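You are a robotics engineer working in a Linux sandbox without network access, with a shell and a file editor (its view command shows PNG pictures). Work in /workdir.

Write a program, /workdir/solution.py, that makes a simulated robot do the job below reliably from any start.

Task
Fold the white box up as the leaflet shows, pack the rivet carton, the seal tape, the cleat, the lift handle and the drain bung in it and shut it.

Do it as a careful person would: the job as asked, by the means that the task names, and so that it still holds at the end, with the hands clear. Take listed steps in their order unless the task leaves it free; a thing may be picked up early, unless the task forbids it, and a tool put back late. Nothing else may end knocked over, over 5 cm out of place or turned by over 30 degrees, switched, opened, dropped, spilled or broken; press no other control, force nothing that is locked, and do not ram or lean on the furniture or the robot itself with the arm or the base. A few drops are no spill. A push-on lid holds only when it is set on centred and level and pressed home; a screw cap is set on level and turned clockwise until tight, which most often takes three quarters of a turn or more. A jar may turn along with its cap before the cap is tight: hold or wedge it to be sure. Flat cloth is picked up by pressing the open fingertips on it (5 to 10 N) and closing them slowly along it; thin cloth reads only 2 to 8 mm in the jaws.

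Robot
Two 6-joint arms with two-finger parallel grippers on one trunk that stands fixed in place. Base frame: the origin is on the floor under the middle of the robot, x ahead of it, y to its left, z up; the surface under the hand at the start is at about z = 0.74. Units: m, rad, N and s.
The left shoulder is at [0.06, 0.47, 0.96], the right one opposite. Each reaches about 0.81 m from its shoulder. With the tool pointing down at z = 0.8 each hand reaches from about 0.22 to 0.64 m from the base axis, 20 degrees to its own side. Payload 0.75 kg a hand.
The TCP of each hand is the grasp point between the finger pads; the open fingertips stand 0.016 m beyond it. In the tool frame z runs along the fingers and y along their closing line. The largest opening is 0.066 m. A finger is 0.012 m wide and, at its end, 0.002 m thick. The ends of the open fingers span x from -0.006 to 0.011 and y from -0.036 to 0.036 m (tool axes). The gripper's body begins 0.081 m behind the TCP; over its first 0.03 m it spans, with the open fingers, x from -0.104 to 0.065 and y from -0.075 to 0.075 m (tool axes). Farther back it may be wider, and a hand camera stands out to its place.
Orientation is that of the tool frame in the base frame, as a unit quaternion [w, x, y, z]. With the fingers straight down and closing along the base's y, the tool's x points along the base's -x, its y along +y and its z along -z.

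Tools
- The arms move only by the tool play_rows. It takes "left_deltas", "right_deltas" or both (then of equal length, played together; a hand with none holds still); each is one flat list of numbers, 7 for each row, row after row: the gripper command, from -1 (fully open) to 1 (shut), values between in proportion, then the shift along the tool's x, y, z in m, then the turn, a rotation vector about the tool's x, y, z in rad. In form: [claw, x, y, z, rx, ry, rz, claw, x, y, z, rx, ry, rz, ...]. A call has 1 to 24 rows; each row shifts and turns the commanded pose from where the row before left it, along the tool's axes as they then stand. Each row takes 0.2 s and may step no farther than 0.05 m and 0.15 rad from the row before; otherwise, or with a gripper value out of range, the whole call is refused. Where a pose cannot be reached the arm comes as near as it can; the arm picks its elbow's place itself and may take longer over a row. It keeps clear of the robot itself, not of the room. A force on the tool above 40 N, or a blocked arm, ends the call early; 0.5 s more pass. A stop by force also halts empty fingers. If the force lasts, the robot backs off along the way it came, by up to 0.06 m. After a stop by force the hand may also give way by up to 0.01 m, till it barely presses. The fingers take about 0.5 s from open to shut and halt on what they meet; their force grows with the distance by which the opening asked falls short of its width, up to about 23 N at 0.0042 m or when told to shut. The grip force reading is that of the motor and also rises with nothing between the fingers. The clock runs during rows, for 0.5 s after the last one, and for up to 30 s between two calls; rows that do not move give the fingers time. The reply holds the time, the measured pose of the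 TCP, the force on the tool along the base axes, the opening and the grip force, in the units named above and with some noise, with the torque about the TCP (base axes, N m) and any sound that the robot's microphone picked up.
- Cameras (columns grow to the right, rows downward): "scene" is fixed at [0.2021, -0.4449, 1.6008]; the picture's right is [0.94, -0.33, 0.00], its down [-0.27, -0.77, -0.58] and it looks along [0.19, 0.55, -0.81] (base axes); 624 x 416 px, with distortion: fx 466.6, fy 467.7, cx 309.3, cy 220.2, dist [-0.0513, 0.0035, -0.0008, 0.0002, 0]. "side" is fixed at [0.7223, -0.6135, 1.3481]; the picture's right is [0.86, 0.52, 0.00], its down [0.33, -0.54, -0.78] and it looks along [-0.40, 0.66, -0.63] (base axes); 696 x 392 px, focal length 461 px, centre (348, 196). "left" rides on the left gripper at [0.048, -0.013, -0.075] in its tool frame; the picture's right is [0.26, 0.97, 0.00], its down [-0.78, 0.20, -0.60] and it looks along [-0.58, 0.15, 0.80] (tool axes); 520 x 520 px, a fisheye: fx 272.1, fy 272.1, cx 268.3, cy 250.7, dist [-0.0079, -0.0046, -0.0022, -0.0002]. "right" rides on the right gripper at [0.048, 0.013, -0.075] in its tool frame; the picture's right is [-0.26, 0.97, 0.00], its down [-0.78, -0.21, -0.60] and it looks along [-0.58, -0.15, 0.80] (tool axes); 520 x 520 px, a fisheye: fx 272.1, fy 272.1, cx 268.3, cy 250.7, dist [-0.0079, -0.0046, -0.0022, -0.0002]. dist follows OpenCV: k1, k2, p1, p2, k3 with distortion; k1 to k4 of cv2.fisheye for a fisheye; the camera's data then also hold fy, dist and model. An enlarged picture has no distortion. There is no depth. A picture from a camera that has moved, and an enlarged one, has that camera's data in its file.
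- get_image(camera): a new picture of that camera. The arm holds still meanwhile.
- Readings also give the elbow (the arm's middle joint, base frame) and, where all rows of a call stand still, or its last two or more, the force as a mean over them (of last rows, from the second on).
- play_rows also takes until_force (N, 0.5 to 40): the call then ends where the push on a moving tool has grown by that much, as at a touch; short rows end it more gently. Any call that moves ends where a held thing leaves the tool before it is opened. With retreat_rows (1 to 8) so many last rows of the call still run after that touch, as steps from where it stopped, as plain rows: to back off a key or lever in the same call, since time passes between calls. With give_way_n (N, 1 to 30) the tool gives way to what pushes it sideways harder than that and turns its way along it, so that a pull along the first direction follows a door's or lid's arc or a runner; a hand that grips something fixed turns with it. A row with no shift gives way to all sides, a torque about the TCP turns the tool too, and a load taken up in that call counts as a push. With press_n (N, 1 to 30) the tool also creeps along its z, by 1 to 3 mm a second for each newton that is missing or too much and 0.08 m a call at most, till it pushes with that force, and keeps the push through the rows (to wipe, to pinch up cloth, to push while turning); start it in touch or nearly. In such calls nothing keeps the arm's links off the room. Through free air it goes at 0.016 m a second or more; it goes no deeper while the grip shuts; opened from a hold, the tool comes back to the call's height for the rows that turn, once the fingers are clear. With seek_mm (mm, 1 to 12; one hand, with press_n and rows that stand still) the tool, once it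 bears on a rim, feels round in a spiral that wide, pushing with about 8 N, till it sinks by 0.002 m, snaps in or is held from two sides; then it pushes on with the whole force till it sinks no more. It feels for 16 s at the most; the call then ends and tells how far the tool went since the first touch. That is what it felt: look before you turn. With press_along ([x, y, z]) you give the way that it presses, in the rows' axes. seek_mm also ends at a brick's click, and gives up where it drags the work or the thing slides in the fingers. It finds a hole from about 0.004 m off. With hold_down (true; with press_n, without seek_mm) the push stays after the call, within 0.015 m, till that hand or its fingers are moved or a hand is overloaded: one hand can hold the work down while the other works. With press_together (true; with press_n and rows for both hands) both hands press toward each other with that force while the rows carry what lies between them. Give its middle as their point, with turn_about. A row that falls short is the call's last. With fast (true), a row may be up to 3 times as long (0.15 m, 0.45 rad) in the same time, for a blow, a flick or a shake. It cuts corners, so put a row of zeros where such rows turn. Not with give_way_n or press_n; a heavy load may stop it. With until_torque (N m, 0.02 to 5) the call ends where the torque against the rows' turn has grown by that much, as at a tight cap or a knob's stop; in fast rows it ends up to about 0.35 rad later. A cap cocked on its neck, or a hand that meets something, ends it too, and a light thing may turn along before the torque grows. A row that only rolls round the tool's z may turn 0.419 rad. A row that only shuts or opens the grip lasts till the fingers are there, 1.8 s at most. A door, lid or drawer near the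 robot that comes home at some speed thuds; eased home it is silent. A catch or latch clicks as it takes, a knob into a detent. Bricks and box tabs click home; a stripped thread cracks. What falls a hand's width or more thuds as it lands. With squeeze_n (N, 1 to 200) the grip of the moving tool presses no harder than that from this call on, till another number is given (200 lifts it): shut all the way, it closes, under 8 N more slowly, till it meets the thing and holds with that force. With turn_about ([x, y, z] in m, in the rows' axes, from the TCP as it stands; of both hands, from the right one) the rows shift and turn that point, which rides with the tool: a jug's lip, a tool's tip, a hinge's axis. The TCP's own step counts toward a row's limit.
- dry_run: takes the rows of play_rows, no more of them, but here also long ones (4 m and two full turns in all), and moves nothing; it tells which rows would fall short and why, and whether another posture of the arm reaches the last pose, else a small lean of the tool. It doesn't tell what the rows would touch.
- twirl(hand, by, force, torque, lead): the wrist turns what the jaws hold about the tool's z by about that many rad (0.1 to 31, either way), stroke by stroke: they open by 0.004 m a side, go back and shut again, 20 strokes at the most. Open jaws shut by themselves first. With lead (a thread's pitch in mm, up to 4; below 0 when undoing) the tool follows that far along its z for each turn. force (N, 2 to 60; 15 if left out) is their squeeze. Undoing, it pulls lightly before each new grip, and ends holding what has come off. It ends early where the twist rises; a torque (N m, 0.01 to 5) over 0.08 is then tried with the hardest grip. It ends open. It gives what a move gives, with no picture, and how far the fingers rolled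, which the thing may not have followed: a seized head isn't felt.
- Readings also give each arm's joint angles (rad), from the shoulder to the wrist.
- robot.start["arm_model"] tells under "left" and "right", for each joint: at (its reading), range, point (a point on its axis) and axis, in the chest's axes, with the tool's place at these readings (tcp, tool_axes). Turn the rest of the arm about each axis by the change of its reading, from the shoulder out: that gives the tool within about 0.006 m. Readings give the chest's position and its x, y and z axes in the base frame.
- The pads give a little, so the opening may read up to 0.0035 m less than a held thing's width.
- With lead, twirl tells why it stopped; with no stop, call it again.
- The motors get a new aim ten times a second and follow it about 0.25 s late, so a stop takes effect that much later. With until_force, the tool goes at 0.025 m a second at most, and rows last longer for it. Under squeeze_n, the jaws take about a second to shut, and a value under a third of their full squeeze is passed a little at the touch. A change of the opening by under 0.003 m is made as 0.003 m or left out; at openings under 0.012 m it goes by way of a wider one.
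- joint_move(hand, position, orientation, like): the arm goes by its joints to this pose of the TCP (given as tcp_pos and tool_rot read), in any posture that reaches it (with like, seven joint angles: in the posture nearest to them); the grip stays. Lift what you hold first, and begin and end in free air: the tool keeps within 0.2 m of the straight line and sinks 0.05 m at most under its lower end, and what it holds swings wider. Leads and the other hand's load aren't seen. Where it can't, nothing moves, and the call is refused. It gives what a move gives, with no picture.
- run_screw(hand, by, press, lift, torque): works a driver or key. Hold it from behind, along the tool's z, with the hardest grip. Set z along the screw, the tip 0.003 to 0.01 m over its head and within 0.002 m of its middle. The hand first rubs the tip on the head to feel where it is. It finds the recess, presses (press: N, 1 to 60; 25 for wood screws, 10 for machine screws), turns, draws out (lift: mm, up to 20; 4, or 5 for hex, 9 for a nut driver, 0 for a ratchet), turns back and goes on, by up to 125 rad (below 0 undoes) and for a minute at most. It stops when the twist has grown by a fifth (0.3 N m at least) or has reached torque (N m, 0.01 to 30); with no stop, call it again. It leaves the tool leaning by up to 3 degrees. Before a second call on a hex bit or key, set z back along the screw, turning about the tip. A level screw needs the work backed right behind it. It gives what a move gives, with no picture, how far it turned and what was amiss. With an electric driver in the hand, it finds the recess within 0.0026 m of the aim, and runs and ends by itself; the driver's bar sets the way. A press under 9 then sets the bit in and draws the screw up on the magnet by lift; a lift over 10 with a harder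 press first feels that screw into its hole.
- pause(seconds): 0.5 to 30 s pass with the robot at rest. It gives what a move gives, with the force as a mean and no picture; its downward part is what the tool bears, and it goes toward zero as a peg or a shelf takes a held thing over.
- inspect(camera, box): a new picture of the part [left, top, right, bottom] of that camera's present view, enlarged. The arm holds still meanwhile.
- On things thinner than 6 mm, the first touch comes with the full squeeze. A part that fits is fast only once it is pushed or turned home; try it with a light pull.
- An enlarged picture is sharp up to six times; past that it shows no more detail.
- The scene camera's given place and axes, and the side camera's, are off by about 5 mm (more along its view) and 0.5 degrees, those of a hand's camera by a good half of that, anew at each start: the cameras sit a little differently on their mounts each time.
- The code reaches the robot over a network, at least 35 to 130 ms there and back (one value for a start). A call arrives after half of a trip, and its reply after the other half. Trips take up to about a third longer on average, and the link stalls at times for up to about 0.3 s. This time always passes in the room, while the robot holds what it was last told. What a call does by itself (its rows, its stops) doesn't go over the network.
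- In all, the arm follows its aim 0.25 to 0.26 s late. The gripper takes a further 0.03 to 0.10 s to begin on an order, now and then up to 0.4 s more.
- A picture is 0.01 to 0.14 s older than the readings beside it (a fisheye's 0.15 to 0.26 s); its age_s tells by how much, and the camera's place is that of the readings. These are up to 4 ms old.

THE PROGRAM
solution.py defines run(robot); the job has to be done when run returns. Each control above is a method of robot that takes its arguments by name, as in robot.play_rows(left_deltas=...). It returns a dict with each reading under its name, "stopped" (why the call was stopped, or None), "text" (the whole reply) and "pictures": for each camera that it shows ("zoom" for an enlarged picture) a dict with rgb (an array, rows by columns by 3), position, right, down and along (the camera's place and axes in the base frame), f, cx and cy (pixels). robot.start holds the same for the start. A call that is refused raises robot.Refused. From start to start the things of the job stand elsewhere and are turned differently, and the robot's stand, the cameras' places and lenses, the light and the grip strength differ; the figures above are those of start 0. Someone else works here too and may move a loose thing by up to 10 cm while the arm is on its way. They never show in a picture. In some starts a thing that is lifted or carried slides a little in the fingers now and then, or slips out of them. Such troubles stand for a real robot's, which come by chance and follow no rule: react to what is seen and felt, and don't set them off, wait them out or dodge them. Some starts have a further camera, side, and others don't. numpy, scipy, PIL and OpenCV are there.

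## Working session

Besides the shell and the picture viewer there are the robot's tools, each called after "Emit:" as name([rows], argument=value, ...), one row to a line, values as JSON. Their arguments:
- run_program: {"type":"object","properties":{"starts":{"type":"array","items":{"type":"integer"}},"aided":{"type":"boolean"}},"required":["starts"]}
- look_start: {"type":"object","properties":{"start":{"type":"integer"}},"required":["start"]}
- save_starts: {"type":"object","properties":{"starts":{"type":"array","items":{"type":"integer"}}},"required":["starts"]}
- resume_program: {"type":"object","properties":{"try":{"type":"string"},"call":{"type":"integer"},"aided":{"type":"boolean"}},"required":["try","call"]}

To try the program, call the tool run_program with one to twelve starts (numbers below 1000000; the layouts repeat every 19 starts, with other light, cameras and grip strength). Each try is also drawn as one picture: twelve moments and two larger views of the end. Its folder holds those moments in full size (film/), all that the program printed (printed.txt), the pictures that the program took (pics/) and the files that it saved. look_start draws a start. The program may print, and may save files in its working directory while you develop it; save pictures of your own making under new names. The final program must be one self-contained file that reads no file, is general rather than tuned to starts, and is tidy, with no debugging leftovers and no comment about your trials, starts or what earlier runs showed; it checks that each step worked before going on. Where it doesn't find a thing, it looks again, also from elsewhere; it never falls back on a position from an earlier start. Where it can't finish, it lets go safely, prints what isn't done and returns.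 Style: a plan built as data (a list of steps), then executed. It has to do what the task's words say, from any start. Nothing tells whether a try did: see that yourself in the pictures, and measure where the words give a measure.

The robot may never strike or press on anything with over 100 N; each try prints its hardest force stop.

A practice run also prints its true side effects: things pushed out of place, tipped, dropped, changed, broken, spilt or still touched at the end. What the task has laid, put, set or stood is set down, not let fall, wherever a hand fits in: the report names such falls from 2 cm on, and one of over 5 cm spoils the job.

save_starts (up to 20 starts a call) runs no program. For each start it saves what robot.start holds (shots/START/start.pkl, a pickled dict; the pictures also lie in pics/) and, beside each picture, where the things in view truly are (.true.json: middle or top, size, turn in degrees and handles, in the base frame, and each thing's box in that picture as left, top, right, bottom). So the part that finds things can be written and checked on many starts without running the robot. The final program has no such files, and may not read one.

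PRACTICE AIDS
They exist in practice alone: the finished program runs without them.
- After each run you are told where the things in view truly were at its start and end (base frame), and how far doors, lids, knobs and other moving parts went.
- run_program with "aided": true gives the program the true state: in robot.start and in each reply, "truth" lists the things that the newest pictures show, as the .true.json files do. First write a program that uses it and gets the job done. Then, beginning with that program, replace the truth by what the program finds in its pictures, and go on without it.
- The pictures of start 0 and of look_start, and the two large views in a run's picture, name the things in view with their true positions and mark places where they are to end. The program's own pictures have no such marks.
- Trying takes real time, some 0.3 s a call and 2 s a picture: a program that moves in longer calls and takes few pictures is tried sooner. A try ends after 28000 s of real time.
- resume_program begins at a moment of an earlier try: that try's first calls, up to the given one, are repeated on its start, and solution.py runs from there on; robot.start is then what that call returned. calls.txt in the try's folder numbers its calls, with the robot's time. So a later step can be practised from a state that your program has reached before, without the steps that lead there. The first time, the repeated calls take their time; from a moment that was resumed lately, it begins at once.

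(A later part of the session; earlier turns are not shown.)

```bash
cd /workdir && cat > dev/things.py <<'E'


# ---------------------------------------------------------------- the things to pack and how they are seen
def ramp(x, zero, one):
    return np.clip((x - zero) / (one - zero), 0, 1).astype(np.float32)


def colours(view):
    """How much (0 to 1) each pixel is of each colour, judged against the table's wood."""
    r, g, b = np.log(cv2.GaussianBlur(view.rgb.astype(np.float32), (0, 0), 0.9) + 4).transpose(2, 0, 1)
    brown = (r - g > 0.08) & (r - g < 0.5) & (g - b > 0.15) & (g - b < 0.8) & (g > 3.8)
    if brown.sum() < 500:
        brown = g > 0
    brown &= r - b > np.percentile((r - b)[brown], 85) - 0.25
    red, blue, light = (c - np.median(c[brown]) for c in (r - g, b - g, g))
    cool, weight = blue - red, (brown & (np.abs(blue - red) < 0.2)).astype(np.float32)
    cool -= cv2.GaussianBlur(cool * weight, (0, 0), 16) / (cv2.GaussianBlur(weight, (0, 0), 16) + 0.05)
    return {"wood": ramp(np.abs(cool), 0.2, 0.1) * ramp(np.abs(red), 0.2, 0.12) * ramp(light, -1.1, -0.9),
            "blue": ramp(cool, 0.75, 1.0) * ramp(light, -1.4, -1.0), "red": ramp(red, 0.25, 0.5),
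            "brass": ramp(blue, -0.15, -0.45) * ramp(red, 0.45, 0.3), "core": ramp(cool, 0.3, 0.15) * ramp(red, 0.45, 0.3),
            "steel": ramp(cool, 0.04, 0.2) * ramp(cool, 0.9, 0.7) * ramp(light, -0.8, -0.45),
            "dark": ramp(light - 0.8 * np.minimum(cool, 0.5), -0.45, -0.75) * ramp(cool, 1.1, 0.9) * ramp(cool, 0, 0.15)}


def clear_of_hand(view):
    """The pixels of a hand camera's picture that neither the open fingers nor the lens's rim cover."""
    mask, mount = np.zeros(view.rgb.shape[:2], np.uint8), view.mount
    cv2.circle(mask, view.c.astype(int), int(0.95 * view.f[0]), 1, -1)
    mask[int(view.c[1] + 0.7 * view.f[1]):] = 0
    for s in (-1, 1):
        corners = view.lens(((FINGER + [0, OPEN / 2, 0]) * [1, s, 1] - mount[:3, 3]) @ mount[:3, :3])
        cv2.fillConvexPoly(mask, cv2.convexHull(corners.astype(np.int32)), 0)
    return cv2.erode(mask, np.ones((9, 9))).astype(np.float32)


class Overhead:
    """Pictures from the hands, merged as if taken from straight above."""

    def __init__(self, views):
        self.views = [(v, colours(v), clear_of_hand(v)) for v in views]

    def share(self, colour, grid, unseen=0.0):
        """How much of that colour lies at each point; near and steep views count most."""
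        seen, total = 0.02 * unseen, 0.02
        for view, shades, clear in self.views:
            ray, px = view.t[:3, 3] - grid, view.project(grid)
            weight = (sample(clear, px) * ray[..., 2] ** 4 / (ray ** 2).sum(-1) ** 3).astype(np.float32)
            seen, total = seen + weight * sample(shades[colour], px), total + weight
        return seen / total


class Thing:
    """A thing to pack. In mm: its size; its looks (colour, height, x, length, width; no width for a ring of radius x);
    its grip (x, height, width) and its place in the box."""

    def __init__(self, name, size, parts, grip, slot, squeeze):
        self.name, self.parts, self.squeeze, self.t = name, parts, squeeze, None
        self.size, self.grip, self.slot = (np.array(a) / 1000 for a in (size, grip, slot))

    def masks(self, yaw, cell):
        """Weights on each of its parts, and on a band round them all."""
        x, y, _ = (table_grid((0, 0), round(0.064 / cell) * cell, cell, 0) @ rz(yaw) * 1000).transpose(2, 0, 1)
        outs = [np.maximum(np.abs(x - at) - length / 2, np.abs(y) - width / 2) if width
                else np.abs(np.hypot(x, y) - at) - length / 2 for _, _, at, length, width in self.parts]
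        out = np.min(outs, 0)
        return [m / m.sum() for m in [ramp(o, 1, -1) for o in outs] + [ramp(out, 2, 6) * ramp(out, 14, 9)]]

    def seek(self, overhead, centre, half, cell, yaws):
        """How well (0 to 1) the thing is seen at its likeliest place near centre, and that place."""
        k = round(0.064 / cell)
        grid = table_grid(centre, round(half / cell + k) * cell, cell, TABLE)
        keys = [part[:2] for part in self.parts] + [("wood", 10)]
        layers = {key: overhead.share(key[0], grid + UP * key[1] / 1000) for key in set(keys)}
        best = (-1, None)
        for yaw in yaws:
            *on, beside = (np.maximum(cv2.matchTemplate(layers[key], mask, cv2.TM_CCORR), 0)
                           for key, mask in zip(keys, self.masks(yaw, cell)))
            _, score, _, (i, j) = cv2.minMaxLoc(np.prod(on, 0) ** (1 / len(on)) * beside ** 1.5)
            if score > best[0]:
                best = score, grid[j + k, i + k], yaw
        return best

    def find(self, overhead, centre, half):
        _, p, yaw = self.seek(overhead, centre, half, 0.002, np.radians(np.arange(0, 360, 6)))
        score, p, yaw = self.seek(overhead, p, 0.006, 0.001, yaw + np.radians(np.arange(-8, 9)))
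        return score, pose(p, rz(yaw))


THINGS = [
    ("rivet carton", (56, 38, 20), [("blue", 11, -14, 28, 38), ("blue", 11, 14, 28, 38)], (0, 12, 38), (34, 5), 7),
    ("seal tape", (50, 50, 19), [("dark", 14, 19, 12, 0), ("core", 19, 0, 18, 0)], (0, 12, 50), (-24, -23), 12),
    ("cleat", (86, 18, 19), [("dark", 14, x, 28, 12) for x in (-29, 0, 29)], (0, 15, 12), (-70, 5), 20),
    ("lift handle", (94, 22, 22), [("steel", 18, -18, 36, 7), ("steel", 18, 18, 36, 7),
                                   ("steel", 2, -40, 13, 21), ("steel", 2, 40, 13, 21)], (0, 18, 8), (72, 5), 20),
    ("drain bung", (54, 38, 20), [("red", 10, -14, 24, 20), ("brass", 9, 23, 7, 36), ("brass", 9, 10, 20, 5)],
     (-10, 10, 20), (-24, 33), 15),
]
E
cat > /tmp/t.py <<'E'
exec(open('/workdir/dev/vt.py').read())
import sys
ims=[]
for run in sys.argv[1:]:
    j,log=load(run); cal=j.rig.cal; V=[]
    for n,e in log.items():
        if e['kind']=='pic' and n<=35 and e['name'] in HANDS:
            v=view_of(run,e); v.t=cal.camera(e['name'],e['q'],e['given']); v.mount=cal.mount[e['name']]; v.n=n
            V.append(v)
    T={t['name']:t for e in log.values() for t in e.get('truth') or []}
    O=Overhead(V)
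    def err(t,tr): return f"{((t[:2,3]-tr['centre'][:2])*1000).round().astype(int)} {round((np.degrees(np.arctan2(t[1,0],t[0,0]))-tr['yaw']+90)%180-90)}"
    for a in THINGS:
        th=Thing(*a); t0=time.time(); s,t=th.find(O,(.48,-.14),.3)
        tr=T[th.name]; print(th.name,round(s,2),err(t,tr),round(time.time()-t0,1),end=' || ')
        for v in V:
            ray=v.t[:3,3]-t[:3,3]
            if sample(clear_of_hand(v),v.project(t[:3,3]+np.array([[.03,0,0],[-.03,0,0],[0,.03,0],[0,-.03,0]]))).min()>.99 and np.linalg.norm(ray)<.42:
                s1,t1=th.find(Overhead([v]),t[:2,3],.13); print(f"{np.degrees(np.arccos(unit(ray)[2])):.0f}d {s1:.2f} {err(t1,tr)}",end=' | ')
        print()
    w=O.share('wood',j.rig.ground.grid,1.0)
    ims.append(cv2.cvtColor(np.uint8(np.clip(w*255,0,255))[::-1],cv2.COLOR_GRAY2BGR))
sheet(ims,560)
E
cat dev/off.py | head -8; python3 /tmp/t.py 051_start9 051_start3
```

```text
exec(''.join(open(f'/workdir/dev/{n}.py').read() for n in open('/workdir/dev/parts.txt').read().split()))
import pickle,itertools,time,types
np.set_printoptions(precision=2,suppress=True,linewidth=200)
rig=Rig(types.SimpleNamespace(start=pickle.load(open('/workdir/shots/0/start.pkl','rb'))))
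def world(foot=.50,y0=.10,items=-.02):
    x,y=rig.ground.grid[...,0],rig.ground.grid[...,1]
    rig.ground.mark(((x>foot+.06*(y-y0))&(y>y0)&(y<y0+.45)&(x<.95))|((y<items)&(x>.24)&((y*200).round()%4<2)))
def why(**paths):
rivet carton 0.56 [-5 -1] 0 0.9 || 11d 0.49 [-4 -2] 0 | 11d 0.69 [-5 -1] 0 | 23d 0.33 [-4  0] 2 | 
seal tape 0.7 [-6 -3] 6 1.1 || 49d 0.49 [-12  -3] 6 | 49d 0.53 [-4 -4] 6 | 47d 0.48 [-11  -5] 6 | 52d 0.44 [-7 -7] 6 | 16d 0.86 [-6 -3] 6 | 
cleat 0.6 [-5 -3] 1 1.0 || 61d 0.52 [-4 -4] 5 | 62d 0.50 [-2 -1] 3 | 59d 0.70 [-4 -5] 2 | 
lift handle 0.73 [-7 -3] 0 1.4 || 40d 0.68 [-7 -2] 0 | 49d 0.72 [-8 -3] 0 | 44d 0.81 [-7 -3] 0 | 
drain bung 0.78 [-5 -2] 0 1.4 || 51d 0.44 [-7  1] 1 | 58d 0.53 [-6  3] -4 | 27d 0.69 [-4 -2] 1 | 32d 0.90 [-5 -2] 0 | 33d 0.87 [-6 -2] 1 | 40d 0.82 [-4 -3] 1 | 
rivet carton 0.52 [0 1] 0 0.8 || 29d 0.49 [2 1] -3 | 18d 0.71 [2 0] 0 | 
seal tape 0.88 [0 1] 9 1.0 || 10d 0.92 [0 1] 9 | 18d 0.83 [1 1] 9 | 
cleat 0.79 [0 1] 0 0.9 || 37d 0.43 [-14   5] 1 | 47d 0.83 [2 1] 1 | 50d 0.84 [2 0] 0 | 45d 0.75 [2 1] 1 | 50d 0.38 [10  1] -1 | 11d 0.81 [1 0] 0 | 
lift handle 0.7 [-1  2] 1 1.2 || 43d 0.55 [-1  3] 2 | 38d 0.69 [0 1] 0 | 33d 0.79 [-1  2] 1 | 
drain bung 0.77 [0 0] 1 1.2 || 30d 0.72 [0 1] 1 | 25d 0.89 [0 0] 2 | 
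```

View /workdir/pics/a.png

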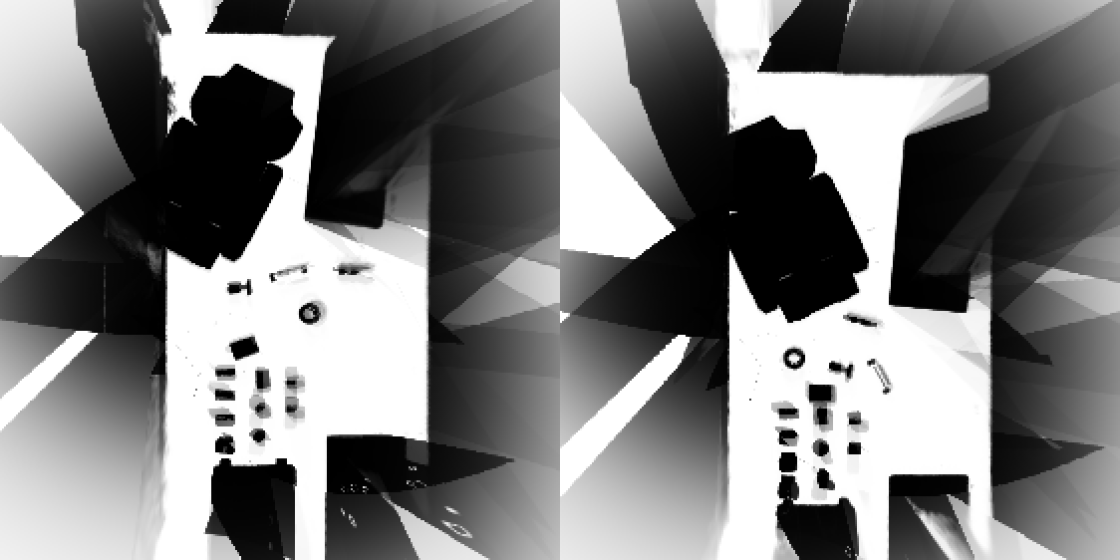

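```bash
cd /workdir && cat > /tmp/l.py <<'E'
import json,glob,numpy as np
names=('rivet carton','seal tape','cleat','lift handle','drain bung'); other={}
for s in range(19):
    T={}
    for k in (s,s+19):
        for f in glob.glob(f'/workdir/shots/{k}/pics/*.true.json'):
            for t in json.load(open(f))['things']:
                if 'centre' in t: T.setdefault(t['name'],t)
    row=[]
    for n in names:
        if n in T:
            c=T[n]['centre']; row.append(f"{c[0]:.2f},{c[1]:+.2f},{T[n]['yaw']:4.0f} R{np.hypot(c[0]-.06,c[1]+.47):.2f}"+(f"L{np.hypot(c[0]-.06,c[1]-.47):.2f}" if np.hypot(c[0]-.06,c[1]+.47)>.6 else '     '))
        else: row.append(' '*26)
    print(f'{s:2d}',*[r.replace('0.','.') for r in row],sep='|')
    for n,t in T.items():
        if n not in names: other[n]=t.get('size')
print(other)
E
python3 /tmp/l.py
```

```text
 0|.59,-.14,  -1 R.62L.80|.67,-.14, 147 R.70L.86|.44,-.15,-155 R.50     |.49,-.26, 152 R.48     |.32,-.16,  24 R.41     
 1|.39,-.08,-134 R.51     |.52,-.23,-107 R.52     |.37,-.26, 150 R.37     |.51,-.06, 115 R.61L.70|.29,-.11,  32 R.43     
 2|.48,-.12, 160 R.55     |.47,-.26,-120 R.46     |.58,-.06, 158 R.66L.74|.62,-.22,  -1 R.62L.89|.36,-.17,  26 R.42     
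 3|.40,-.23,   0 R.41     |.33,-.15, 163 R.42     |.50,-.05, -15 R.60L.68|.55,-.19, 118 R.56     |.45,-.17, -18 R.49     
 4|.32,-.05, 129 R.50     |.55,-.03,  18 R.66L.70|.44,-.04,  28 R.57     |.54,-.13,  99 R.59     |.43,-.12, -22 R.51     
 5|.36,-.15, 108 R.44     |.65,-.19, -98 R.65L.89|.51,-.30,  33 R.48     |.50,-.06, 178 R.60L.69|.54,-.18,  31 R.56     
 6|.51,-.19,  93 R.53     |.63,-.19, -16 R.64L.87|.43,-.17, -54 R.48     |.33,-.34,-167 R.30     |.34,-.16, -19 R.42     
 7|.53,-.12,   4 R.58     |.54,-.24, -53 R.53     |.60,-.03, 145 R.70L.74|.43,-.08, -31 R.54     |.32,-.12,  19 R.44     
 8|.51,-.31, 100 R.48     |.51,-.20,  89 R.52     |.64,-.12, 175 R.67L.82|.58,-.20, 102 R.59     |.42,-.19,  17 R.46     
 9|.36,-.12,  20 R.46     |.53,-.03, 166 R.64L.69|.62,+.07,  -3 R.78L.69|.48,+.07,  15 R.68L.58|.35,+.03,   4 R.58     
10|.63,-.13, 114 R.67L.83|.41,-.09, -85 R.52     |.51,-.01,  67 R.65L.66|.26,-.10,-104 R.42     |.39,-.16, -30 R.45     
11|.56,+.04, -89 R.72L.66|.62,-.07, -14 R.69L.78|.49,-.03,  74 R.62L.66|.27,+.05, -88 R.56     |.29,-.04,  -7 R.49     
12|.30,-.22, -29 R.35     |.54,-.08,-146 R.62L.73|.55,-.27,  38 R.53     |.35,-.05, 119 R.51     |.44,-.11, -19 R.53     
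13|.34,-.31,-141 R.32     |.48,-.23,  99 R.48     |.54,-.03, -68 R.65L.69|.43,-.10,  81 R.52     |.33,-.19, -30 R.39     
14|.64,+.09,  65 R.81L.69|.50,+.01,  42 R.65L.64|.40,-.06,-170 R.53     |.43,-.18, 175 R.47     |.54,-.12, -26 R.59     
15|.44,-.06,-123 R.56     |.40,-.15,-178 R.46     |.58,-.08, 124 R.65L.76|.28,-.14, -32 R.40     |.28,-.04,  15 R.49     
16|.64,-.18,  83 R.65L.87|.31,-.16, -89 R.40     |.50,-.13, 120 R.56     |.61,-.09, 157 R.67L.78|.42,-.12,   7 R.51     
17|.51,-.04,  90 R.62L.68|.50,-.23,  27 R.50     |.57,-.12, 178 R.61L.78|.42,-.06,  60 R.54     |.41,-.20, -23 R.44     
18|.28,-.16, -20 R.38     |.56,-.17, 166 R.58     |.40,-.04,-156 R.55     |.43,-.12, -31 R.51     |.29,-.06,   0 R.47     
{'white box': [0.203, 0.153, 0.003], 'white box front wall': None, 'lamp rocker': [0.025, 0.046, 0.039], 'white box right side': None, 'white box back wall': None, 'white box wall top': None, 'white box right front ear': None, 'white box left side': None, 'white box inner wall': None, 'white box right back ear': None, 'voltmeter': [0.05, 0.031, 0.029], 'power outlet barrel': [0.037, 0.037, 0.04], 'cube relay': [0.028, 0.028, 0.036], 'main switch grip': [0.032, 0.032, 0.032], 'white box left front ear': None, 'white box left back ear': None, 'white box left lid wing': None, 'white box lid': None, 'leaflet': [0.42, 0.193, 0.265], 'white box right lid wing': None}
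```

```bash
cd /workdir && sed -n '/    def stand_lid/,/snap("pitched")/p' runs/041*/solution.py | cut -c1-200; grep -E '^    (pic|seen)' runs/041*/out.txt | head -3 | cut -c1-200;  for r in 031 032; do grep -E '^    (pic|seen)' runs/$r*/out.txt | sed -E 's/ [a-z ]+=-?0\b//g' | cut -c1-210 | tail -12; done; head -12 runs/047*/out.txt | cut -c1-200
```

```text
    def stand_lid(self):
        rig = self.rig
        self.reach_in("right", wall_grip(self.box, 20), 0.04, 0.05)
        self.take("right", wall_grip(self.box, 20), 0.04)
        flat = self.box
        rig.move(rest=1, right=[wall_grip(pitched(flat, a), 20).but(push=-3 * UP) for a in (0, 11, 22)])
        self.box = pitched(flat, 19)
        self.reach_in("left", flap_turn(self.box, [(0, 0, 0)])[0], 0.064)
        show("pitched"), peek(0, 100, 0.25), peek(r=0, cams=["left"]), snap("pitched")
    pic 272 box off [-1 -5  4] 0 tilt 21 far=89 ffe=90 front=90 inner=98 nbe=88 near=90 top=82
    pic 273 box off [-1 -5  4] 0 tilt 21 far=89 ffe=90 front=90 inner=98 nbe=88 near=90 top=82
    pic 281 box off [ 0 -1  1] 0 back=83 far=89 front=90 inner=98 lid=12 near=90 top=82
    pic 73 box off [ 3 -3  1] 0 far=145 fbe=-20 ffe=-19
    seen 77 box off [ 3 -3  2] -0 far=86 fbe=-6 ffe=-6
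    seen 87 box off [ 4 -2  2] -0 fbe=-6 ffe=-6
    seen 90 box off [ 4 -2  2] -0 far=85 ffe=-6
    pic 96 box off [15 -8  1] -3 far=85 ffe=-6 near=46 nfe=-2
    seen 101 box off [ 4 -2  2] -0 far=85 near=19
    pic 107 box off [ 8 -3  1] -0 far=85 ffe=-6 nbe=-33 near=150 nfe=-32
    pic 109 box off [ 8 -3  1] -0 far=85 ffe=-6 nbe=-54 near=156 nfe=-54
    pic 111 box off [ 8 -3  1] -0 far=85 ffe=-6 nbe=-69 near=159 nfe=-68
    seen 115 box off [ 5 -2  2] 0 far=85 ffe=-6 nbe=-34 near=94 nfe=-34
    seen 125 box off [ 5 -1  2] -0 ffe=-6 nbe=-34 nfe=-34
    seen 134 box off [ 4 -2  2] -0 fbe=-6 ffe=-6 nbe=-34 nfe=-34
    seen 188 box off [5 0 2] 0 fbe=87 ffe=88 nbe=88 nfe=87
    pic 195 box off [ 6  0 34] 0 tilt 13 far=76 fbe=87 ffe=88 nfe=87
    pic 199 box off [ 9 13 17] -3 tilt 8 far=81 fbe=87 ffe=88 front=2 inner=2 near=88 nfe=87 top=2
    pic 202 box off [ 8 13  1] -4 fbe=87 ffe=88 front=16 inner=6 nbe=88 near=88 nfe=87 top=8
    seen 204 box off [ 5 -1  1] -0 fbe=87 ffe=88 front=16 inner=6 nbe=88 near=88 nfe=87 top=8
    pic 207 box off [5 0 1] -0 fbe=87 ffe=93 front=91 nbe=88 near=88 nfe=100
    seen 210 box off [ 4 -1  1] -0 fbe=87 ffe=88 front=52 nbe=88 near=88 nfe=88
    pic 213 box off [ 5 -1  1] -0 fbe=87 ffe=96 front=91 inner=12 nbe=88 near=88 nfe=108 top=18
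    pic 215 box off [ 5 -1  1] -0 fbe=87 ffe=99 front=91 inner=14 nbe=88 near=88 nfe=110 top=56
    pic 217 box off [6 0 1] 1 fbe=87 ffe=99 front=91 inner=23 nbe=88 near=88 nfe=111 top=59
    pic 219 box off [7 2 1] 1 fbe=87 ffe=99 front=91 inner=39 nbe=88 near=88 nfe=108 top=56
    pic 222 box off [7 6 1] 1 fbe=87 ffe=94 front=90 inner=52 nbe=88 near=88 nfe=91 top=63
280 back up | l [  1.2  42.6 215.2] e[1.2 5.9 5.1] F[-3.3  5.2  0.8] g2.0 | r [ -8.3 -75.1  18.4] e[ 1.7 -2.1 -1.6] F[-0.5 -5.5  5.2] g8.5
    pic 281 box off [ 0 -2  1] 0 back=89 far=89 flap=2 front=90 inner=98 lid=12 near=90 top=82
    seen 285 336/553 back~40 box off [ 5 -1  1] 0 far=89 fbe=88 front=90 inner=98 nbe=88 near=90 nfe=90 top=82(87)
== snap 285 stand t=496.2
  ?? call 286 (-5, 'left joints', 28) fold_wing>reach_in>go
    seen 289 221/365 back~40 box off [ 6 -3  1] 0 far=89(87) front=90 inner=98 nbe=88 near=90 nfe=90 top=82(87)
294 far wing | l [ 75.5 185.5 112.8] e[ 0.2  3.6 -1.9] F[ 6.8 -0.2 -2.4] g2.4 | r [ -3.9 -74.8  18.4] e[ 0.4 -0.7 -1.6] F[-0.6 -4.6  5.5] g8.5
    pic 295 box off [ 5 -2  2] 1 far=89 fbe=88 flap=-13 front=90 fw=135 inner=98 near=90 top=82
    seen 300 283/437 back~40 fw~73 box off [5 0 1] 0 far=89(86) fbe=88 ffe=90 front=90(88) fw=76(73) inner=98 nbe=88 near=90 nfe=90 top=82(87)
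  !! call 303 ['stopped in row 13 (left hand): the held thing left the tool; the commanded pose is now the measured one'] stopped in row 13 (left hand): the held thing left the tool; the commanded pos
304 far wing | l [ 75.1 193.8 100. ] e[2.5 0.7 1.6] F[-2.5  0.   0.9] g12.9 | r [ -7.  -71.3  18.5] e[-3.3  0.8 -1.5] F[-0.2  0.7  0.4] g8.5
    pic 305 box off [-2  2  1] 3 ffe=90 front=90 fw=137 inner=98 near=90 nfe=90 top=82
```

```bash
cd /workdir && cat > /tmp/e.py <<'E'
exec(open('/workdir/dev/ed.py').read())
put('body','''
class Ground:
    """How high things stand on the table, cell by cell."""
    CENTRE, HALF, CELL = np.array([0.45, 0.05]), 0.7, 0.005

    def __init__(self):
        self.fixed = np.zeros(self.grid.shape[:2], np.float32)
        self.height, self.free = self.fixed, self.fixed + 1

    @property
    def grid(self):
        return table_grid(self.CENTRE, self.HALF, self.CELL, TABLE)

    def under(self, thing, margin):
        return (np.abs((self.grid - thing.t[:3, 3]) @ thing.t[:3, :3]) < thing.size / 2 + margin).all(-1)

    def survey(self, overhead, box, things):
        """Note what else stands on the table. What is wide counts as rising away from the robot, like a leaflet's stand."""
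        grid = self.grid
        flat = ((grid - box.t[:3, 3]) @ box.t[:3, :2]).reshape(-1, 2)
        blank = np.any([in_polygon(flat, poly) for poly in OUTLINES], 0).reshape(grid.shape[:2])
        free = (overhead.share("wood", grid, 1.0) > 0.45) | ndimage.binary_dilation(blank, iterations=4)
        x, y = grid[0, :, 0], grid[:, 0, 1]
        off_table = np.cumsum((y > box.t[1, 3]) & (free[:, (x > 0.26) & (x < 0.44)].mean(1) < 0.6)) > 0
        free |= ndimage.binary_dilation(off_table, iterations=3)[:, None] | (x < 0.25)
        for thing in things:
            free |= self.under(thing, 0.01)
        wide = ndimage.binary_opening(~free, np.ones((13, 13)))
        self.fixed = np.where(wide, np.minimum(1.4 * self.CELL * np.cumsum(wide, 1), 0.27),
                              0.038 * ndimage.binary_opening(~free & ~wide, np.ones((3, 3)))).astype(np.float32)
        self.mark(things)

    def mark(self, things):
        height = np.max([self.fixed] + [np.float32(thing.size[2]) * self.under(thing, 0) for thing in things], 0)
        outside, nearest = ndimage.distance_transform_edt(height == 0, return_indices=True)
        self.free = np.float32(self.CELL * np.where(height == 0, outside - 0.5, 0.5 - ndimage.distance_transform_edt(height)))
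        self.height = height[tuple(nearest)]

    def room(self, balls):
        cells = (balls[:, :2] - self.CENTRE + self.HALF) / self.CELL
        beside, above = sample(self.free, cells, 1.0), balls[:, 2] - TABLE - sample(self.height, cells)
        return (np.maximum(beside, 0.6 * above) - balls[:, 3]).min()
''')
ed('things','''"blue": ramp(cool, 0.75, 1.0) * ramp(light, -1.4, -1.0), "red": ramp(red, 0.25, 0.5),''',
 '''"blue": cv2.morphologyEx(ramp(cool, 0.75, 1.0) * ramp(light, -1.4, -1.0), cv2.MORPH_CLOSE, np.ones((13, 13))),
            "red": ramp(red, 0.25, 0.5),''')
ed('rig','''        view.t = t
        return view''','''        view.t, view.mount = t, self.cal.mount.get(name)
        return view''',
'''        self.aims, self.goal, self.slide = {}, {}, {}
''','''        self.aims, self.goal, self.slide = {}, {}, {}
        self.clicks, self.lost_at = 0, None
''',
'''            stop = self.reply["stopped"] or''','''            self.clicks += self.reply["text"].count("click")
            stop = self.reply["stopped"] or''',
'''                done = int(re''','''                self.lost_at = self.goal[h].p
                done = int(re''')
ed('moves','''def wall_grip(box, aside, gap=0):''','''def wall_grip(box, aside=28, gap=0):''')
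cut('moves','floor_pins')
put('moves','''
def side_grip(box, s, gap=0):
    return at(box, (101.5 * s, -15, 24), -UP, -90, gap)


def floor_pin(box):
    return pin(box, 0, 40, 25, -90, 18, camera=0)


def roll_path(box):
    """From behind the leaning front wall till the inner wall hangs down inside."""
    start = max(box["top"] + box["inner"], 0)
    first = wall_roll(box, start, 0, 17, 180).but(push=(0, 0, 0))
    return ([first.but(p=swung(box, "front", first, a).p) for a in np.linspace(min(box["front"], 60) - 108, -12, 5)]
            + [wall_roll(box, a, 0, 17, 180) for a in np.linspace(start, 155, 11)])


def ridge_press(box, u, force):
    return pin(box, u, -68, 12, 90, force, 40, 90).but(UP * 0.05)


def wall_stop(box):
    """The shut fingertips press on the front wall's top, out of the lid's way."""
    return at(box, (0, -69, 53), lean(52, 90), 180, 0, -14 * UP)


def backed(goal, distance, gap=None):
    """The goal drawn back along the fingers."""
    return goal.but(-distance * goal.r[:, 2], gap=goal.gap if gap is None else gap, push=(0, 0, 0))


def grasp(thing, t, turn, along, across):
    """The open jaws round a thing that lies at t; they are turned on it, and lean along and across their faces."""
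    r = rz(np.radians(turn)) @ rx(np.radians(across)) @ ry(np.radians(along)) @ DOWN
    goal = Goal([thing.grip[0], 0, 0.003], r, min(thing.width(turn) + 0.016, OPEN))
    depth = min((thing.grip[1] - resting(goal, 0).p[2]) / -r[2, 2], 0.012)
    return goal.but(p=t[:3, :3] @ ([thing.grip[0], 0, thing.grip[1]] + depth * r[:, 2]) + t[:3, 3], r=t[:3, :3] @ r)


def slots(box, thing, turn):
    """The two ways round in which a thing lies at its place in the box."""
    yaw = -np.radians(turn) * thing.round
    return [box.t @ pose([*thing.slot, BOARD], rz(yaw + s * np.pi / 2)) for s in (-1, 1)]
''')
put('body','''
def tray_room(box, tool, gap, balls):
    """The spare room between an arm (its tool's pose and its balls) and the tray into which it reaches."""
    t = inv(box.t) @ tool
    tips, roots = (np.array([(x, s * (gap * 500 + y), z) for x in xs for s in (-1, 1)]) / 1000 @ t[:3, :3].T + t[:3, 3]
                   for xs, y, z in (((-3, 9), 2.5, 16), ((-24, 22), 26, -45)))
    p = np.vstack([tips, tips + (roots - tips) * (0.053 - tips[:, 2:]) / (roots - tips)[:, 2:]])
    rest = balls[2 * len(FINGER):]
    lid = box.frames()[0][INDEX["lid"]]
    beyond = np.maximum(np.abs((rest[:, :3] - lid[:3, 3]) @ lid[:3, :3] - [0, 0.195, 0]) - [0.1, 0.1, 0.042], 0)
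    return min(0.1 - np.abs(p[:, 0]).max(), 0.07 - np.abs(p[:, 1] - 0.002).max(), rest[:, 2].min() - TABLE - 0.057,
               (np.linalg.norm(beyond, axis=1) - rest[:, 3]).min() - 0.003)
''')
ed('things','''    def masks(self''','''    @property
    def round(self):
        return self.size[0] == self.size[1]

    def width(self, turn):
        return self.size[0] if turn % 180 == 90 else self.grip[2]

    def grips(self):
        """The ways (turn, lean along, lean across) to take it, the plainest first."""
        narrow = self.grip[2] < 0.025
        turns = range(0, 360, 15 if self.round else 180 if narrow else 90)
        ways = itertools.product(turns, range(-48, 49, 8), (-36, -18, 0, 18, 36) if narrow else [0])
        return sorted(ways, key=lambda way: abs(way[1]) + 2 * abs(way[2]) + 2000 * self.width(way[0]))

    def masks(self''')
E
python3 /tmp/e.py && cat > dev/packing.py <<'E'


# ---------------------------------------------------------------- planning how a thing gets into the box
class Packer:
    """Finds a hand, a grip and a place to set a thing down: in the box, or first at a handier spot on the table."""

    def __init__(self, rig, box, thing):
        self.rig, self.box, self.thing, self.balls = rig, box, thing, box_balls(box, 0.015)
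        self.ways = [(hand, grip) for grip in thing.grips() for hand in HANDS[::-1]]
        self.into_box = {}
        for hand, grip in self.ways:
            room, slot = max(((self.room(hand, grip, t), t) for t in slots(box, thing, grip[0])), key=first)
            if room > 0 and (grip[2] == 0 and thing.width(grip[0]) == thing.grip[2]):
                self.into_box[hand, grip] = slot

    def room(self, hand, grip, t):
        """The spare room of a hand at the thing, if that lay at t, and on its way up from there."""
        rig, goal = self.rig, grasp(self.thing, t, *grip)
        room = min(joint_room(rig.joints_for(hand, g)) for g in (goal, goal.but(UP * CARRY)))
        if room < -0.004:
            return room - 1
        q = rig.joints_for(hand, goal)
        if in_tray(self.box, t):
            gap = goal.gap - 0.008
            return min(rig.room(**{hand: goal}), tray_room(self.box, rig.cal.tool(hand, q), gap, body(hand, q, gap)))
        return min(room, rig.room(**{hand: goal}), apart(body(hand, q, goal.gap), self.balls) - 0.012)

    def takes(self, ways, t):
        """These ways to take the thing at t with their room, the best first."""
        return sorted(((min(self.room(*way, t), 0.003), way) for way in ways), key=first, reverse=True)

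    def spots(self):
        """Free places on the table, the nearest first."""
        spots = table_grid((0.45, -0.05), 0.2, 0.025, TABLE).reshape(-1, 3)
        for p in sorted(spots, key=lambda p: np.linalg.norm(p - self.thing.t[:3, 3])):
            ball = np.array([[*p, self.thing.size[0] / 2 + 0.012]])
            if p[0] > 0.29 and min(self.rig.ground.room(ball), apart(ball, self.balls)) > 0 and not in_tray(self.box, pose(p, DOWN)):
                yield from (pose(p, rz(yaw)) for yaw in np.radians(np.arange(0, 360, 30)))

    def plan(self):
        direct = self.takes(self.into_box, self.thing.t)[:1]
        takes = self.takes(self.ways, self.thing.t)
        if not direct or direct[0][0] < min(takes[0][0] - 0.004, 0):
            takes = [way for room, way in takes[:6] if room > max(takes[0][0] - 0.002, -0.02)]
            for t in self.spots() if takes else ():
                way = next((way for way in takes if self.room(*way, t) > 0), None)
                if way and any(self.room(*onward, t) > 0.005 for onward in self.into_box):
                    return *way, t
        require(direct and direct[0][0] > -0.02, f"no hand can get at the {self.thing.name}")
        return *direct[0][1], self.into_box[direct[0][1]]
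E
python3 - <<'E'
exec(open('/workdir/dev/ed.py').read())
ed('base','''def unit(v):''','''def first(pair):
    return pair[0]


def unit(v):''')
for n in ('vision','rig'): ed(n,'key=lambda pair: pair[0]','key=first')
ed('vision','x, first, cams =','x, before, cams =','nudged(first.t, x[:6]), first.angles','nudged(before.t, x[:6]), before.angles')
ed('moves','''    first = wall_roll(box, start, 0, 17, 180).but(push=(0, 0, 0))
    return ([first.but(p=swung(box, "front", first, a).p)''','''    upright = wall_roll(box, start, 0, 17, 180).but(push=(0, 0, 0))
    return ([upright.but(p=swung(box, "front", upright, a).p)''','SIDES = {-1: "near", 1: "far"}','SIDES = {-1: "near", 1: "far"}\nCARRY = 0.066')
put('moves','''
def in_tray(box, t):
    return (np.abs((inv(box.t) @ t)[:2, 3]) < [0.1, 0.073]).all()
''')
ed('rig','''class Rig:''','''def require(condition, otherwise):
    if not condition:
        raise Trouble(otherwise)


class Rig:''')
open('/workdir/dev/parts.txt','w').write('base vision body things rig moves packing job\n')
E
cat > dev/world.py <<'E'
# true worlds for offline checks
import json,glob
def true_things(s):
    T={}
    for k in (s,s+19):
        for f in glob.glob(f'/workdir/shots/{k}/pics/*.true.json'):
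            for t in json.load(open(f))['things']:
                if 'centre' in t and t.get('size'): T.setdefault((t['name'],round(t['centre'][0]*30),round(t['centre'][1]*30)),t)
    return list(T.values())
def true_world(rig,s):
    T=true_things(s); things=[Thing(*a) for a in THINGS]; g=rig.ground; g.fixed=g.fixed*0; box=None
    for t in T:
        P=pose([*t['centre'][:2],TABLE],rz(np.radians(t['yaw']))); loc=(g.grid-P[:3,3])@P[:3,:3]; m=(np.abs(loc)<np.array(t['size'])/2+.002).all(-1)
        if t['name']=='white box': box=Box(*t['centre'][:2],np.radians(t['yaw']))
        elif t['name'] in [a[0] for a in THINGS]: next(h for h in things if h.name==t['name']).t=P
        elif t['name']=='leaflet': g.fixed=np.maximum(g.fixed,m*np.minimum(1.4*g.CELL*np.cumsum(m,1),.27)).astype(np.float32)
        else: g.fixed=np.maximum(g.fixed,m*.038).astype(np.float32)
    g.mark(things); return box,things
E
cat > /tmp/p.py <<'E'
exec(open('/workdir/dev/off.py').read()); exec(open('/workdir/dev/world.py').read())
for s in range(19):
    b,things=true_world(rig,s); t0=time.time()
    box=Box(.35,np.clip(b.t[1,3],.1,.16),np.radians(-8)).copy({n:90 for n in NAMES if n not in('base','lid')}).copy({'back':40,'flap':66}); out=[]
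    for k,th in enumerate(things):
        rig.ground.mark(things[k+1:])
        for hop in range(3):
            P=Packer(rig,box,th)
            try: h,g,t=P.plan()
            except Trouble as e: out.append(f'FAIL({len(P.into_box)})'); break
            out.append(f"{h[0]}{g[1]},{g[2]}:{P.room(h,g,th.t)*1000:.0f}"+('|' if in_tray(box,t) else f'>({t[0,3]:.2f},{t[1,3]:.2f})'))
            th.t=t
            if in_tray(box,t): break
    print(s,*out,round(time.time()-t0))
E
python3 /tmp/p.py
```

```text
Traceback (most recent call last):
  File "/tmp/p.py", line 1, in <module>
    exec(open('/workdir/dev/off.py').read()); exec(open('/workdir/dev/world.py').read())
    ~~~~^^^^^^^^^^^^^^^^^^^^^^^^^^^^^^^^^^^^
  File "<string>", line 21, in <module>
  File "<string>", line 7, in world
  File "<string>", line 673, in mark
TypeError: 'int' object is not subscriptable
```

```bash
cd /workdir && python3 - <<'E'
s=open('dev/off.py').read().split('\n')
s=[l for l in s[:4]]+[l for l in s[7:] if not l.startswith('world(')]
open('dev/off.py','w').write('\n'.join(s))
E
tail -5 dev/off.py | cut -c1-150; python3 /tmp/p.py
```

```text
def scan(f,xs=(.32,.35,.38,.41),ys=(.18,.22,.26),yaws=(-15,0,15,30),top=4):
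    res=[]
    for x,y,a in itertools.product(xs,ys,yaws):
        b=Box(x,y,np.radians(a)); P=f(b); res.append((min(rig.room(**P),box_room(b)),x,y,a,P,b))
    for r,x,y,a,P,b in sorted(res,key=lambda r:-r[0])[:top]: print(f'  {r*1000:.0f}',round(x,3),round(y,3),a,f'box {box_room(b)*1000:.0f};',why(**P))
0 r-16,0:3>(0.45,-0.05) l-24,0:5| r-48,0:3>(0.62,-0.15) r-24,0:5| FAIL(0) r0,0:18>(0.35,-0.03) l0,0:5| r0,0:31>(0.32,-0.13) l-24,0:5| 12
1 r0,0:18>(0.40,-0.08) l-24,0:7| r0,0:18>(0.40,-0.08) l-24,0:3| FAIL(0) r-8,-18:12>(0.38,-0.00) l0,0:8| r0,0:29>(0.30,-0.10) l16,0:5| 25
2 r0,0:12>(0.42,-0.05) l-24,0:6| r-16,0:17| FAIL(0) r-16,0:6>(0.35,-0.03) l0,0:5| r0,0:33>(0.32,-0.13) l-24,0:5| 9
3 r0,0:10>(0.40,-0.08) l-24,0:7| r-24,0:21| FAIL(0) r0,0:9>(0.38,-0.00) l0,0:7| r0,0:24>(0.42,-0.08) l-24,0:7| 10
4 l8,0:4| r-32,0:7>(0.52,0.02) l-24,0:3| FAIL(0) r-8,0:5>(0.38,-0.00) l0,0:7| r0,0:20>(0.42,-0.08) l-24,0:7| 9
5 r0,0:30>(0.35,-0.10) l24,0:6| r-24,0:4| FAIL(0) r16,0:8>(0.38,-0.00) l0,0:9| r0,0:11>(0.42,-0.08) l-24,0:7| 11
6 r-24,0:7| r-24,0:6| FAIL(0) r0,0:4>(0.30,-0.05) l0,0:5| r-24,0:29| 7
7 r-8,0:9>(0.45,-0.03) l-16,0:4| r0,0:15>(0.35,-0.05) l8,0:3| FAIL(0) r0,0:14>(0.38,-0.00) l0,0:7| r0,0:31>(0.32,-0.13) l-24,0:5| 26
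8 r-24,0:6| r-8,0:6| FAIL(0) r-16,0:4>(0.30,-0.05) l0,0:5| r-24,0:5| 8
9 r0,0:8>(0.35,-0.10) l24,0:6| r24,0:8>(0.50,-0.00) l-24,0:4| FAIL(0) l0,0:-1| l0,0:4| 6
10 r32,0:3>(0.45,-0.03) l-16,0:4| l-24,0:3| FAIL(0) l-16,0:4>(0.30,-0.05) l0,0:5| r0,0:29>(0.38,-0.10) l-24,0:4| 9
11 l-48,0:3>(0.55,0.07) l-24,0:5| r-40,0:4>(0.45,0.02) l8,0:8| FAIL(0) l0,0:5| l0,0:9| 16
12 r0,0:24>(0.30,-0.13) l24,0:7| r16,0:5>(0.47,-0.03) l-24,0:6| FAIL(0) r0,0:19>(0.35,-0.03) l0,0:5| r0,0:17>(0.42,-0.08) l-24,0:7| 12
13 r0,0:9>(0.32,-0.10) l16,0:4| r-24,0:26| FAIL(0) r0,0:17>(0.35,-0.03) l0,0:5| r0,0:29>(0.32,-0.13) l-24,0:5| 8
14 l-40,0:3>(0.60,0.15) l16,0:3| l-24,0:5| FAIL(0) r0,0:5>(0.35,-0.03) l0,0:5| r-8,0:4>(0.45,-0.05) l-24,0:8| 8
15 r0,0:8>(0.45,-0.05) l-24,0:5| r0,0:27>(0.35,-0.10) l-24,0:5| FAIL(0) r0,0:30>(0.38,-0.00) l0,0:7| l0,0:11| 16
16 r32,0:7>(0.62,-0.20) r-24,0:7| r-8,0:22| FAIL(0) r32,-18:4>(0.30,-0.05) l0,0:7| r-24,0:20| 8
17 r-24,0:5>(0.45,0.02) l8,0:5| r0,0:20>(0.35,-0.10) l-24,0:6| FAIL(0) r0,0:13>(0.38,-0.00) l0,0:7| r0,0:31>(0.38,-0.10) l-24,0:4| 22
18 r0,0:23>(0.30,-0.13) l24,0:7| r0,0:4>(0.30,-0.13) l-24,0:6| FAIL(0) r0,0:19>(0.38,-0.00) l0,0:7| l0,0:4| 26
```

```bash
cd /workdir && cat > /tmp/p2.py <<'E'
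exec(open('/workdir/dev/off.py').read()); exec(open('/workdir/dev/world.py').read())
for x,y,a in ((.35,.14,-8),(.35,.14,-24),(.35,.08,-24)):
  box=Box(x,y,np.radians(a)).copy({n:90 for n in NAMES if n not in('base','lid')}).copy({'back':40,'flap':66}); print(x,y,a)
  for th in [Thing(*a) for a in THINGS]:
    out=[]
    for k,t in enumerate(slots(box,th,0)):
      for turn in (0,180) if th.name=='drain bung' else (0,):
        out.append('|')
        for al in (8,16,24,32,40):
            g=max((grasp(th,t,turn,s*al,0) for s in (-1,1)),key=lambda g:g.r[1,2]); q=rig.joints_for('right',g); gap=g.gap-.008
            out.append(f"{min(joint_room(q),joint_room(rig.joints_for('right',g.but(UP*CARRY))))*1000:.0f}/{tray_room(box,rig.cal.tool('right',q),gap,body('right',q,gap))*1000:.0f}")
    print(' ',th.name[-6:],*out)
E
python3 /tmp/p2.py
```

```text
0.35 0.14 -8
  carton | -19/-8 -19/10 -19/10 -2/-10 2/-30 | -19/-6 -19/12 -19/6 -4/-7 2/-21
  l tape | -19/6 -1/8 7/-1 11/-15 9/-34 | -19/8 -3/16 6/6 10/-7 10/-21
  cleat | -19/-7 -19/-3 2/-6 7/-10 9/-30 | -19/-8 -19/-4 1/-4 6/-7 9/-21
  handle | -19/-19 -19/-2 -19/4 -19/-9 -4/-28 | -19/-17 -19/1 -19/8 -19/-5 -5/-18
  n bung | -19/11 -19/26 -19/11 -9/-10 -1/-30 | -19/12 -19/18 -19/7 -19/-7 -2/-21 | -19/11 -19/18 -19/6 -2/-7 3/-21 | -19/10 -19/28 -19/10 -0/-10 4/-30
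0.35 0.14 -24
  carton | -19/-0 -19/20 -4/10 -3/-10 1/-30 | -19/1 -19/18 -9/6 2/-7 6/-21
  l tape | -19/2 -10/8 -9/-1 -9/-15 -8/-34 | -19/2 -6/16 5/6 10/-7 3/-21
  cleat | -19/-0 -19/-2 -5/-6 -2/-10 2/-30 | -19/0 -19/-1 -12/-4 2/-7 6/-21
  handle | -19/-3 -19/1 -10/-5 1/-9 5/-28 | -19/-2 -19/2 -19/-4 0/-6 5/-18
  n bung | -19/2 -19/22 -19/11 -15/-10 -9/-30 | -19/2 -19/18 -19/7 -19/-7 -3/-21 | -19/2 -19/18 -19/6 -3/-7 3/-21 | -19/2 -19/22 -19/10 -9/-10 -9/-30
0.35 0.08 -24
  carton | -8/21 -1/20 1/10 5/-10 -0/-30 | -19/22 4/18 10/6 14/-7 1/-21
  l tape | -8/16 -8/8 -7/-1 -6/-15 -8/-34 | 6/23 13/16 17/6 7/-7 -7/-21
  cleat | -7/-2 -7/-3 -6/-6 -4/-10 -2/-30 | -13/-1 5/-3 11/-4 13/-7 -1/-21
  handle | -19/-1 3/-3 6/-5 11/-9 3/-28 | -19/0 2/-2 9/-4 13/-6 4/-18
  n bung | -19/38 -19/22 -8/10 -7/-10 -6/-30 | -19/28 -19/18 2/6 8/-7 5/-21 | -19/28 -0/18 7/6 12/-7 1/-21 | -19/38 -8/29 -8/10 -7/-10 -5/-30
```

```bash
cd /workdir && cat > /tmp/e.py <<'E'
exec(open('/workdir/dev/ed.py').read())
put('body','''
def tray_room(box, tool, gap, balls):
    """The spare room between an arm (its tool's pose and its balls) and the tray into which it reaches."""
    t, rest = inv(box.t) @ tool, balls[2 * len(FINGER):]
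    tips, roots = (np.array([(x, s * (gap * 500 + y), z) for x in xs for s in (-1, 1)]) / 1000 @ t[:3, :3].T + t[:3, 3]
                   for xs, y, z in (((-3, 9), 2.5, 16), ((-24, 22), 26, -45)))
    p = np.vstack([tips, tips + (roots - tips) * (0.052 - tips[:, 2:]) / (roots - tips)[:, 2:]])
    return min(0.1 - np.abs(p[:, 0]).max(), 0.07 - np.abs(p[:, 1] - 0.002).max(),
               off_block(rest, box.t, [0, 0, 0], [0.107, 0.082, 0.056]),
               off_block(rest, box.frames()[0][INDEX["lid"]], [0, 0.195, 0], [0.1, 0.1, 0.045]))


def off_block(balls, t, middle, half):
    beyond = np.abs((balls[:, :3] - t[:3, 3]) @ t[:3, :3] - middle) - half
    return (np.linalg.norm(np.maximum(beyond, 0), axis=1) + np.minimum(beyond.max(1), 0) - balls[:, 3]).min()
''')
ed('things','(34, 5), 7','(31, 0), 7','(-24, -23)','(-23, -22)','(-70, 5)','(-67, 0)','(72, 5)','(68, 0)','(-24, 33)','(-23, 33)')
ed('packing','goal.gap - 0.008','goal.gap - 0.01')
E
python3 /tmp/e.py; sed -i 's/Box(.35,np.clip(b.t\[1,3\],.1,.16),np.radians(-8))/Box(.35,.18 if s in(9,11) else .1,np.radians(-22))/' /tmp/p.py;  python3 /tmp/p.py
```

```text
0 r-24,0:8| r-48,0:3>(0.62,-0.15) r-24,0:5| r-16,0:21| r-24,0:14| r-24,0:4| 4
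1 r-24,0:8| r-16,0:8| r-16,0:9| r-8,-18:12>(0.52,-0.05) r-24,0:10| r0,0:29>(0.30,-0.10) l16,0:5| 4
2 r24,0:17| r-16,0:17| r16,-18:4>(0.55,-0.10) r-16,0:5| r-24,0:11| r-24,0:1| 4
3 r8,0:13>(0.40,-0.23) r24,0:15| r-16,0:28| r-16,0:3| r-24,0:6| r-24,0:28| 3
4 l-8,0:5| r-24,0:3| r-16,0:2| r-24,0:9| r-24,0:23| 3
5 r-24,0:28| r-24,0:4| r-16,0:14| r24,0:11| r-24,0:13| 3
6 r-24,0:7| r-24,0:6| r-16,0:18| r24,0:25| r-24,0:29| 3
7 r-24,0:16| r-16,0:17| r-16,36:3>(0.55,-0.10) r-16,0:5| r-24,0:8| r-24,0:12| 4
8 r-24,0:6| r-16,0:7| r-16,36:4>(0.52,-0.10) r-16,0:8| r-24,0:4| r-24,0:5| 4
9 r0,0:8>(0.38,-0.10) l32,0:5| r24,0:8>(0.50,-0.00) l24,0:4| l-32,-18:4>(0.57,0.12) l-16,0:4| l0,0:3| l0,0:10| 6
10 r32,0:3>(0.60,-0.15) r24,0:8| r-16,0:9| r-24,0:4>(0.47,-0.03) r-16,0:9| l-16,0:4| r-24,0:29| 4
11 l-48,0:3>(0.55,0.07) l-24,0:5| r-40,0:4>(0.52,0.05) l16,0:3| r-16,0:5>(0.45,-0.00) l16,0:7| l0,0:5| l0,0:9| 12
12 r-24,0:23| r-16,0:5| r-16,0:24| l-8,0:6| r-24,0:21| 3
13 r24,0:20| r-16,0:26| r0,36:11>(0.50,-0.05) r-16,0:5| r-24,0:22| r-24,0:32| 4
14 l-40,0:3>(0.60,0.15) l-24,0:8| l24,0:5| r-16,0:7| r-24,0:7| r-24,0:9| 3
15 r24,0:8| r-16,0:19| r-8,-36:11>(0.55,-0.10) r-16,0:7| r-24,0:3| l0,0:11| 4
16 r32,0:7>(0.62,-0.20) r-24,0:7| r-16,0:20| r-16,0:10| r32,-18:4>(0.57,-0.10) r24,0:5| r-24,0:20| 4
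17 r-24,0:5| r-16,0:12| r-16,0:5| r-24,0:14| r-24,0:27| 3
18 r24,0:26| r-16,0:6| r40,-36:3>(0.47,-0.03) r-16,0:9| r-24,0:20| l0,0:4| 4
```

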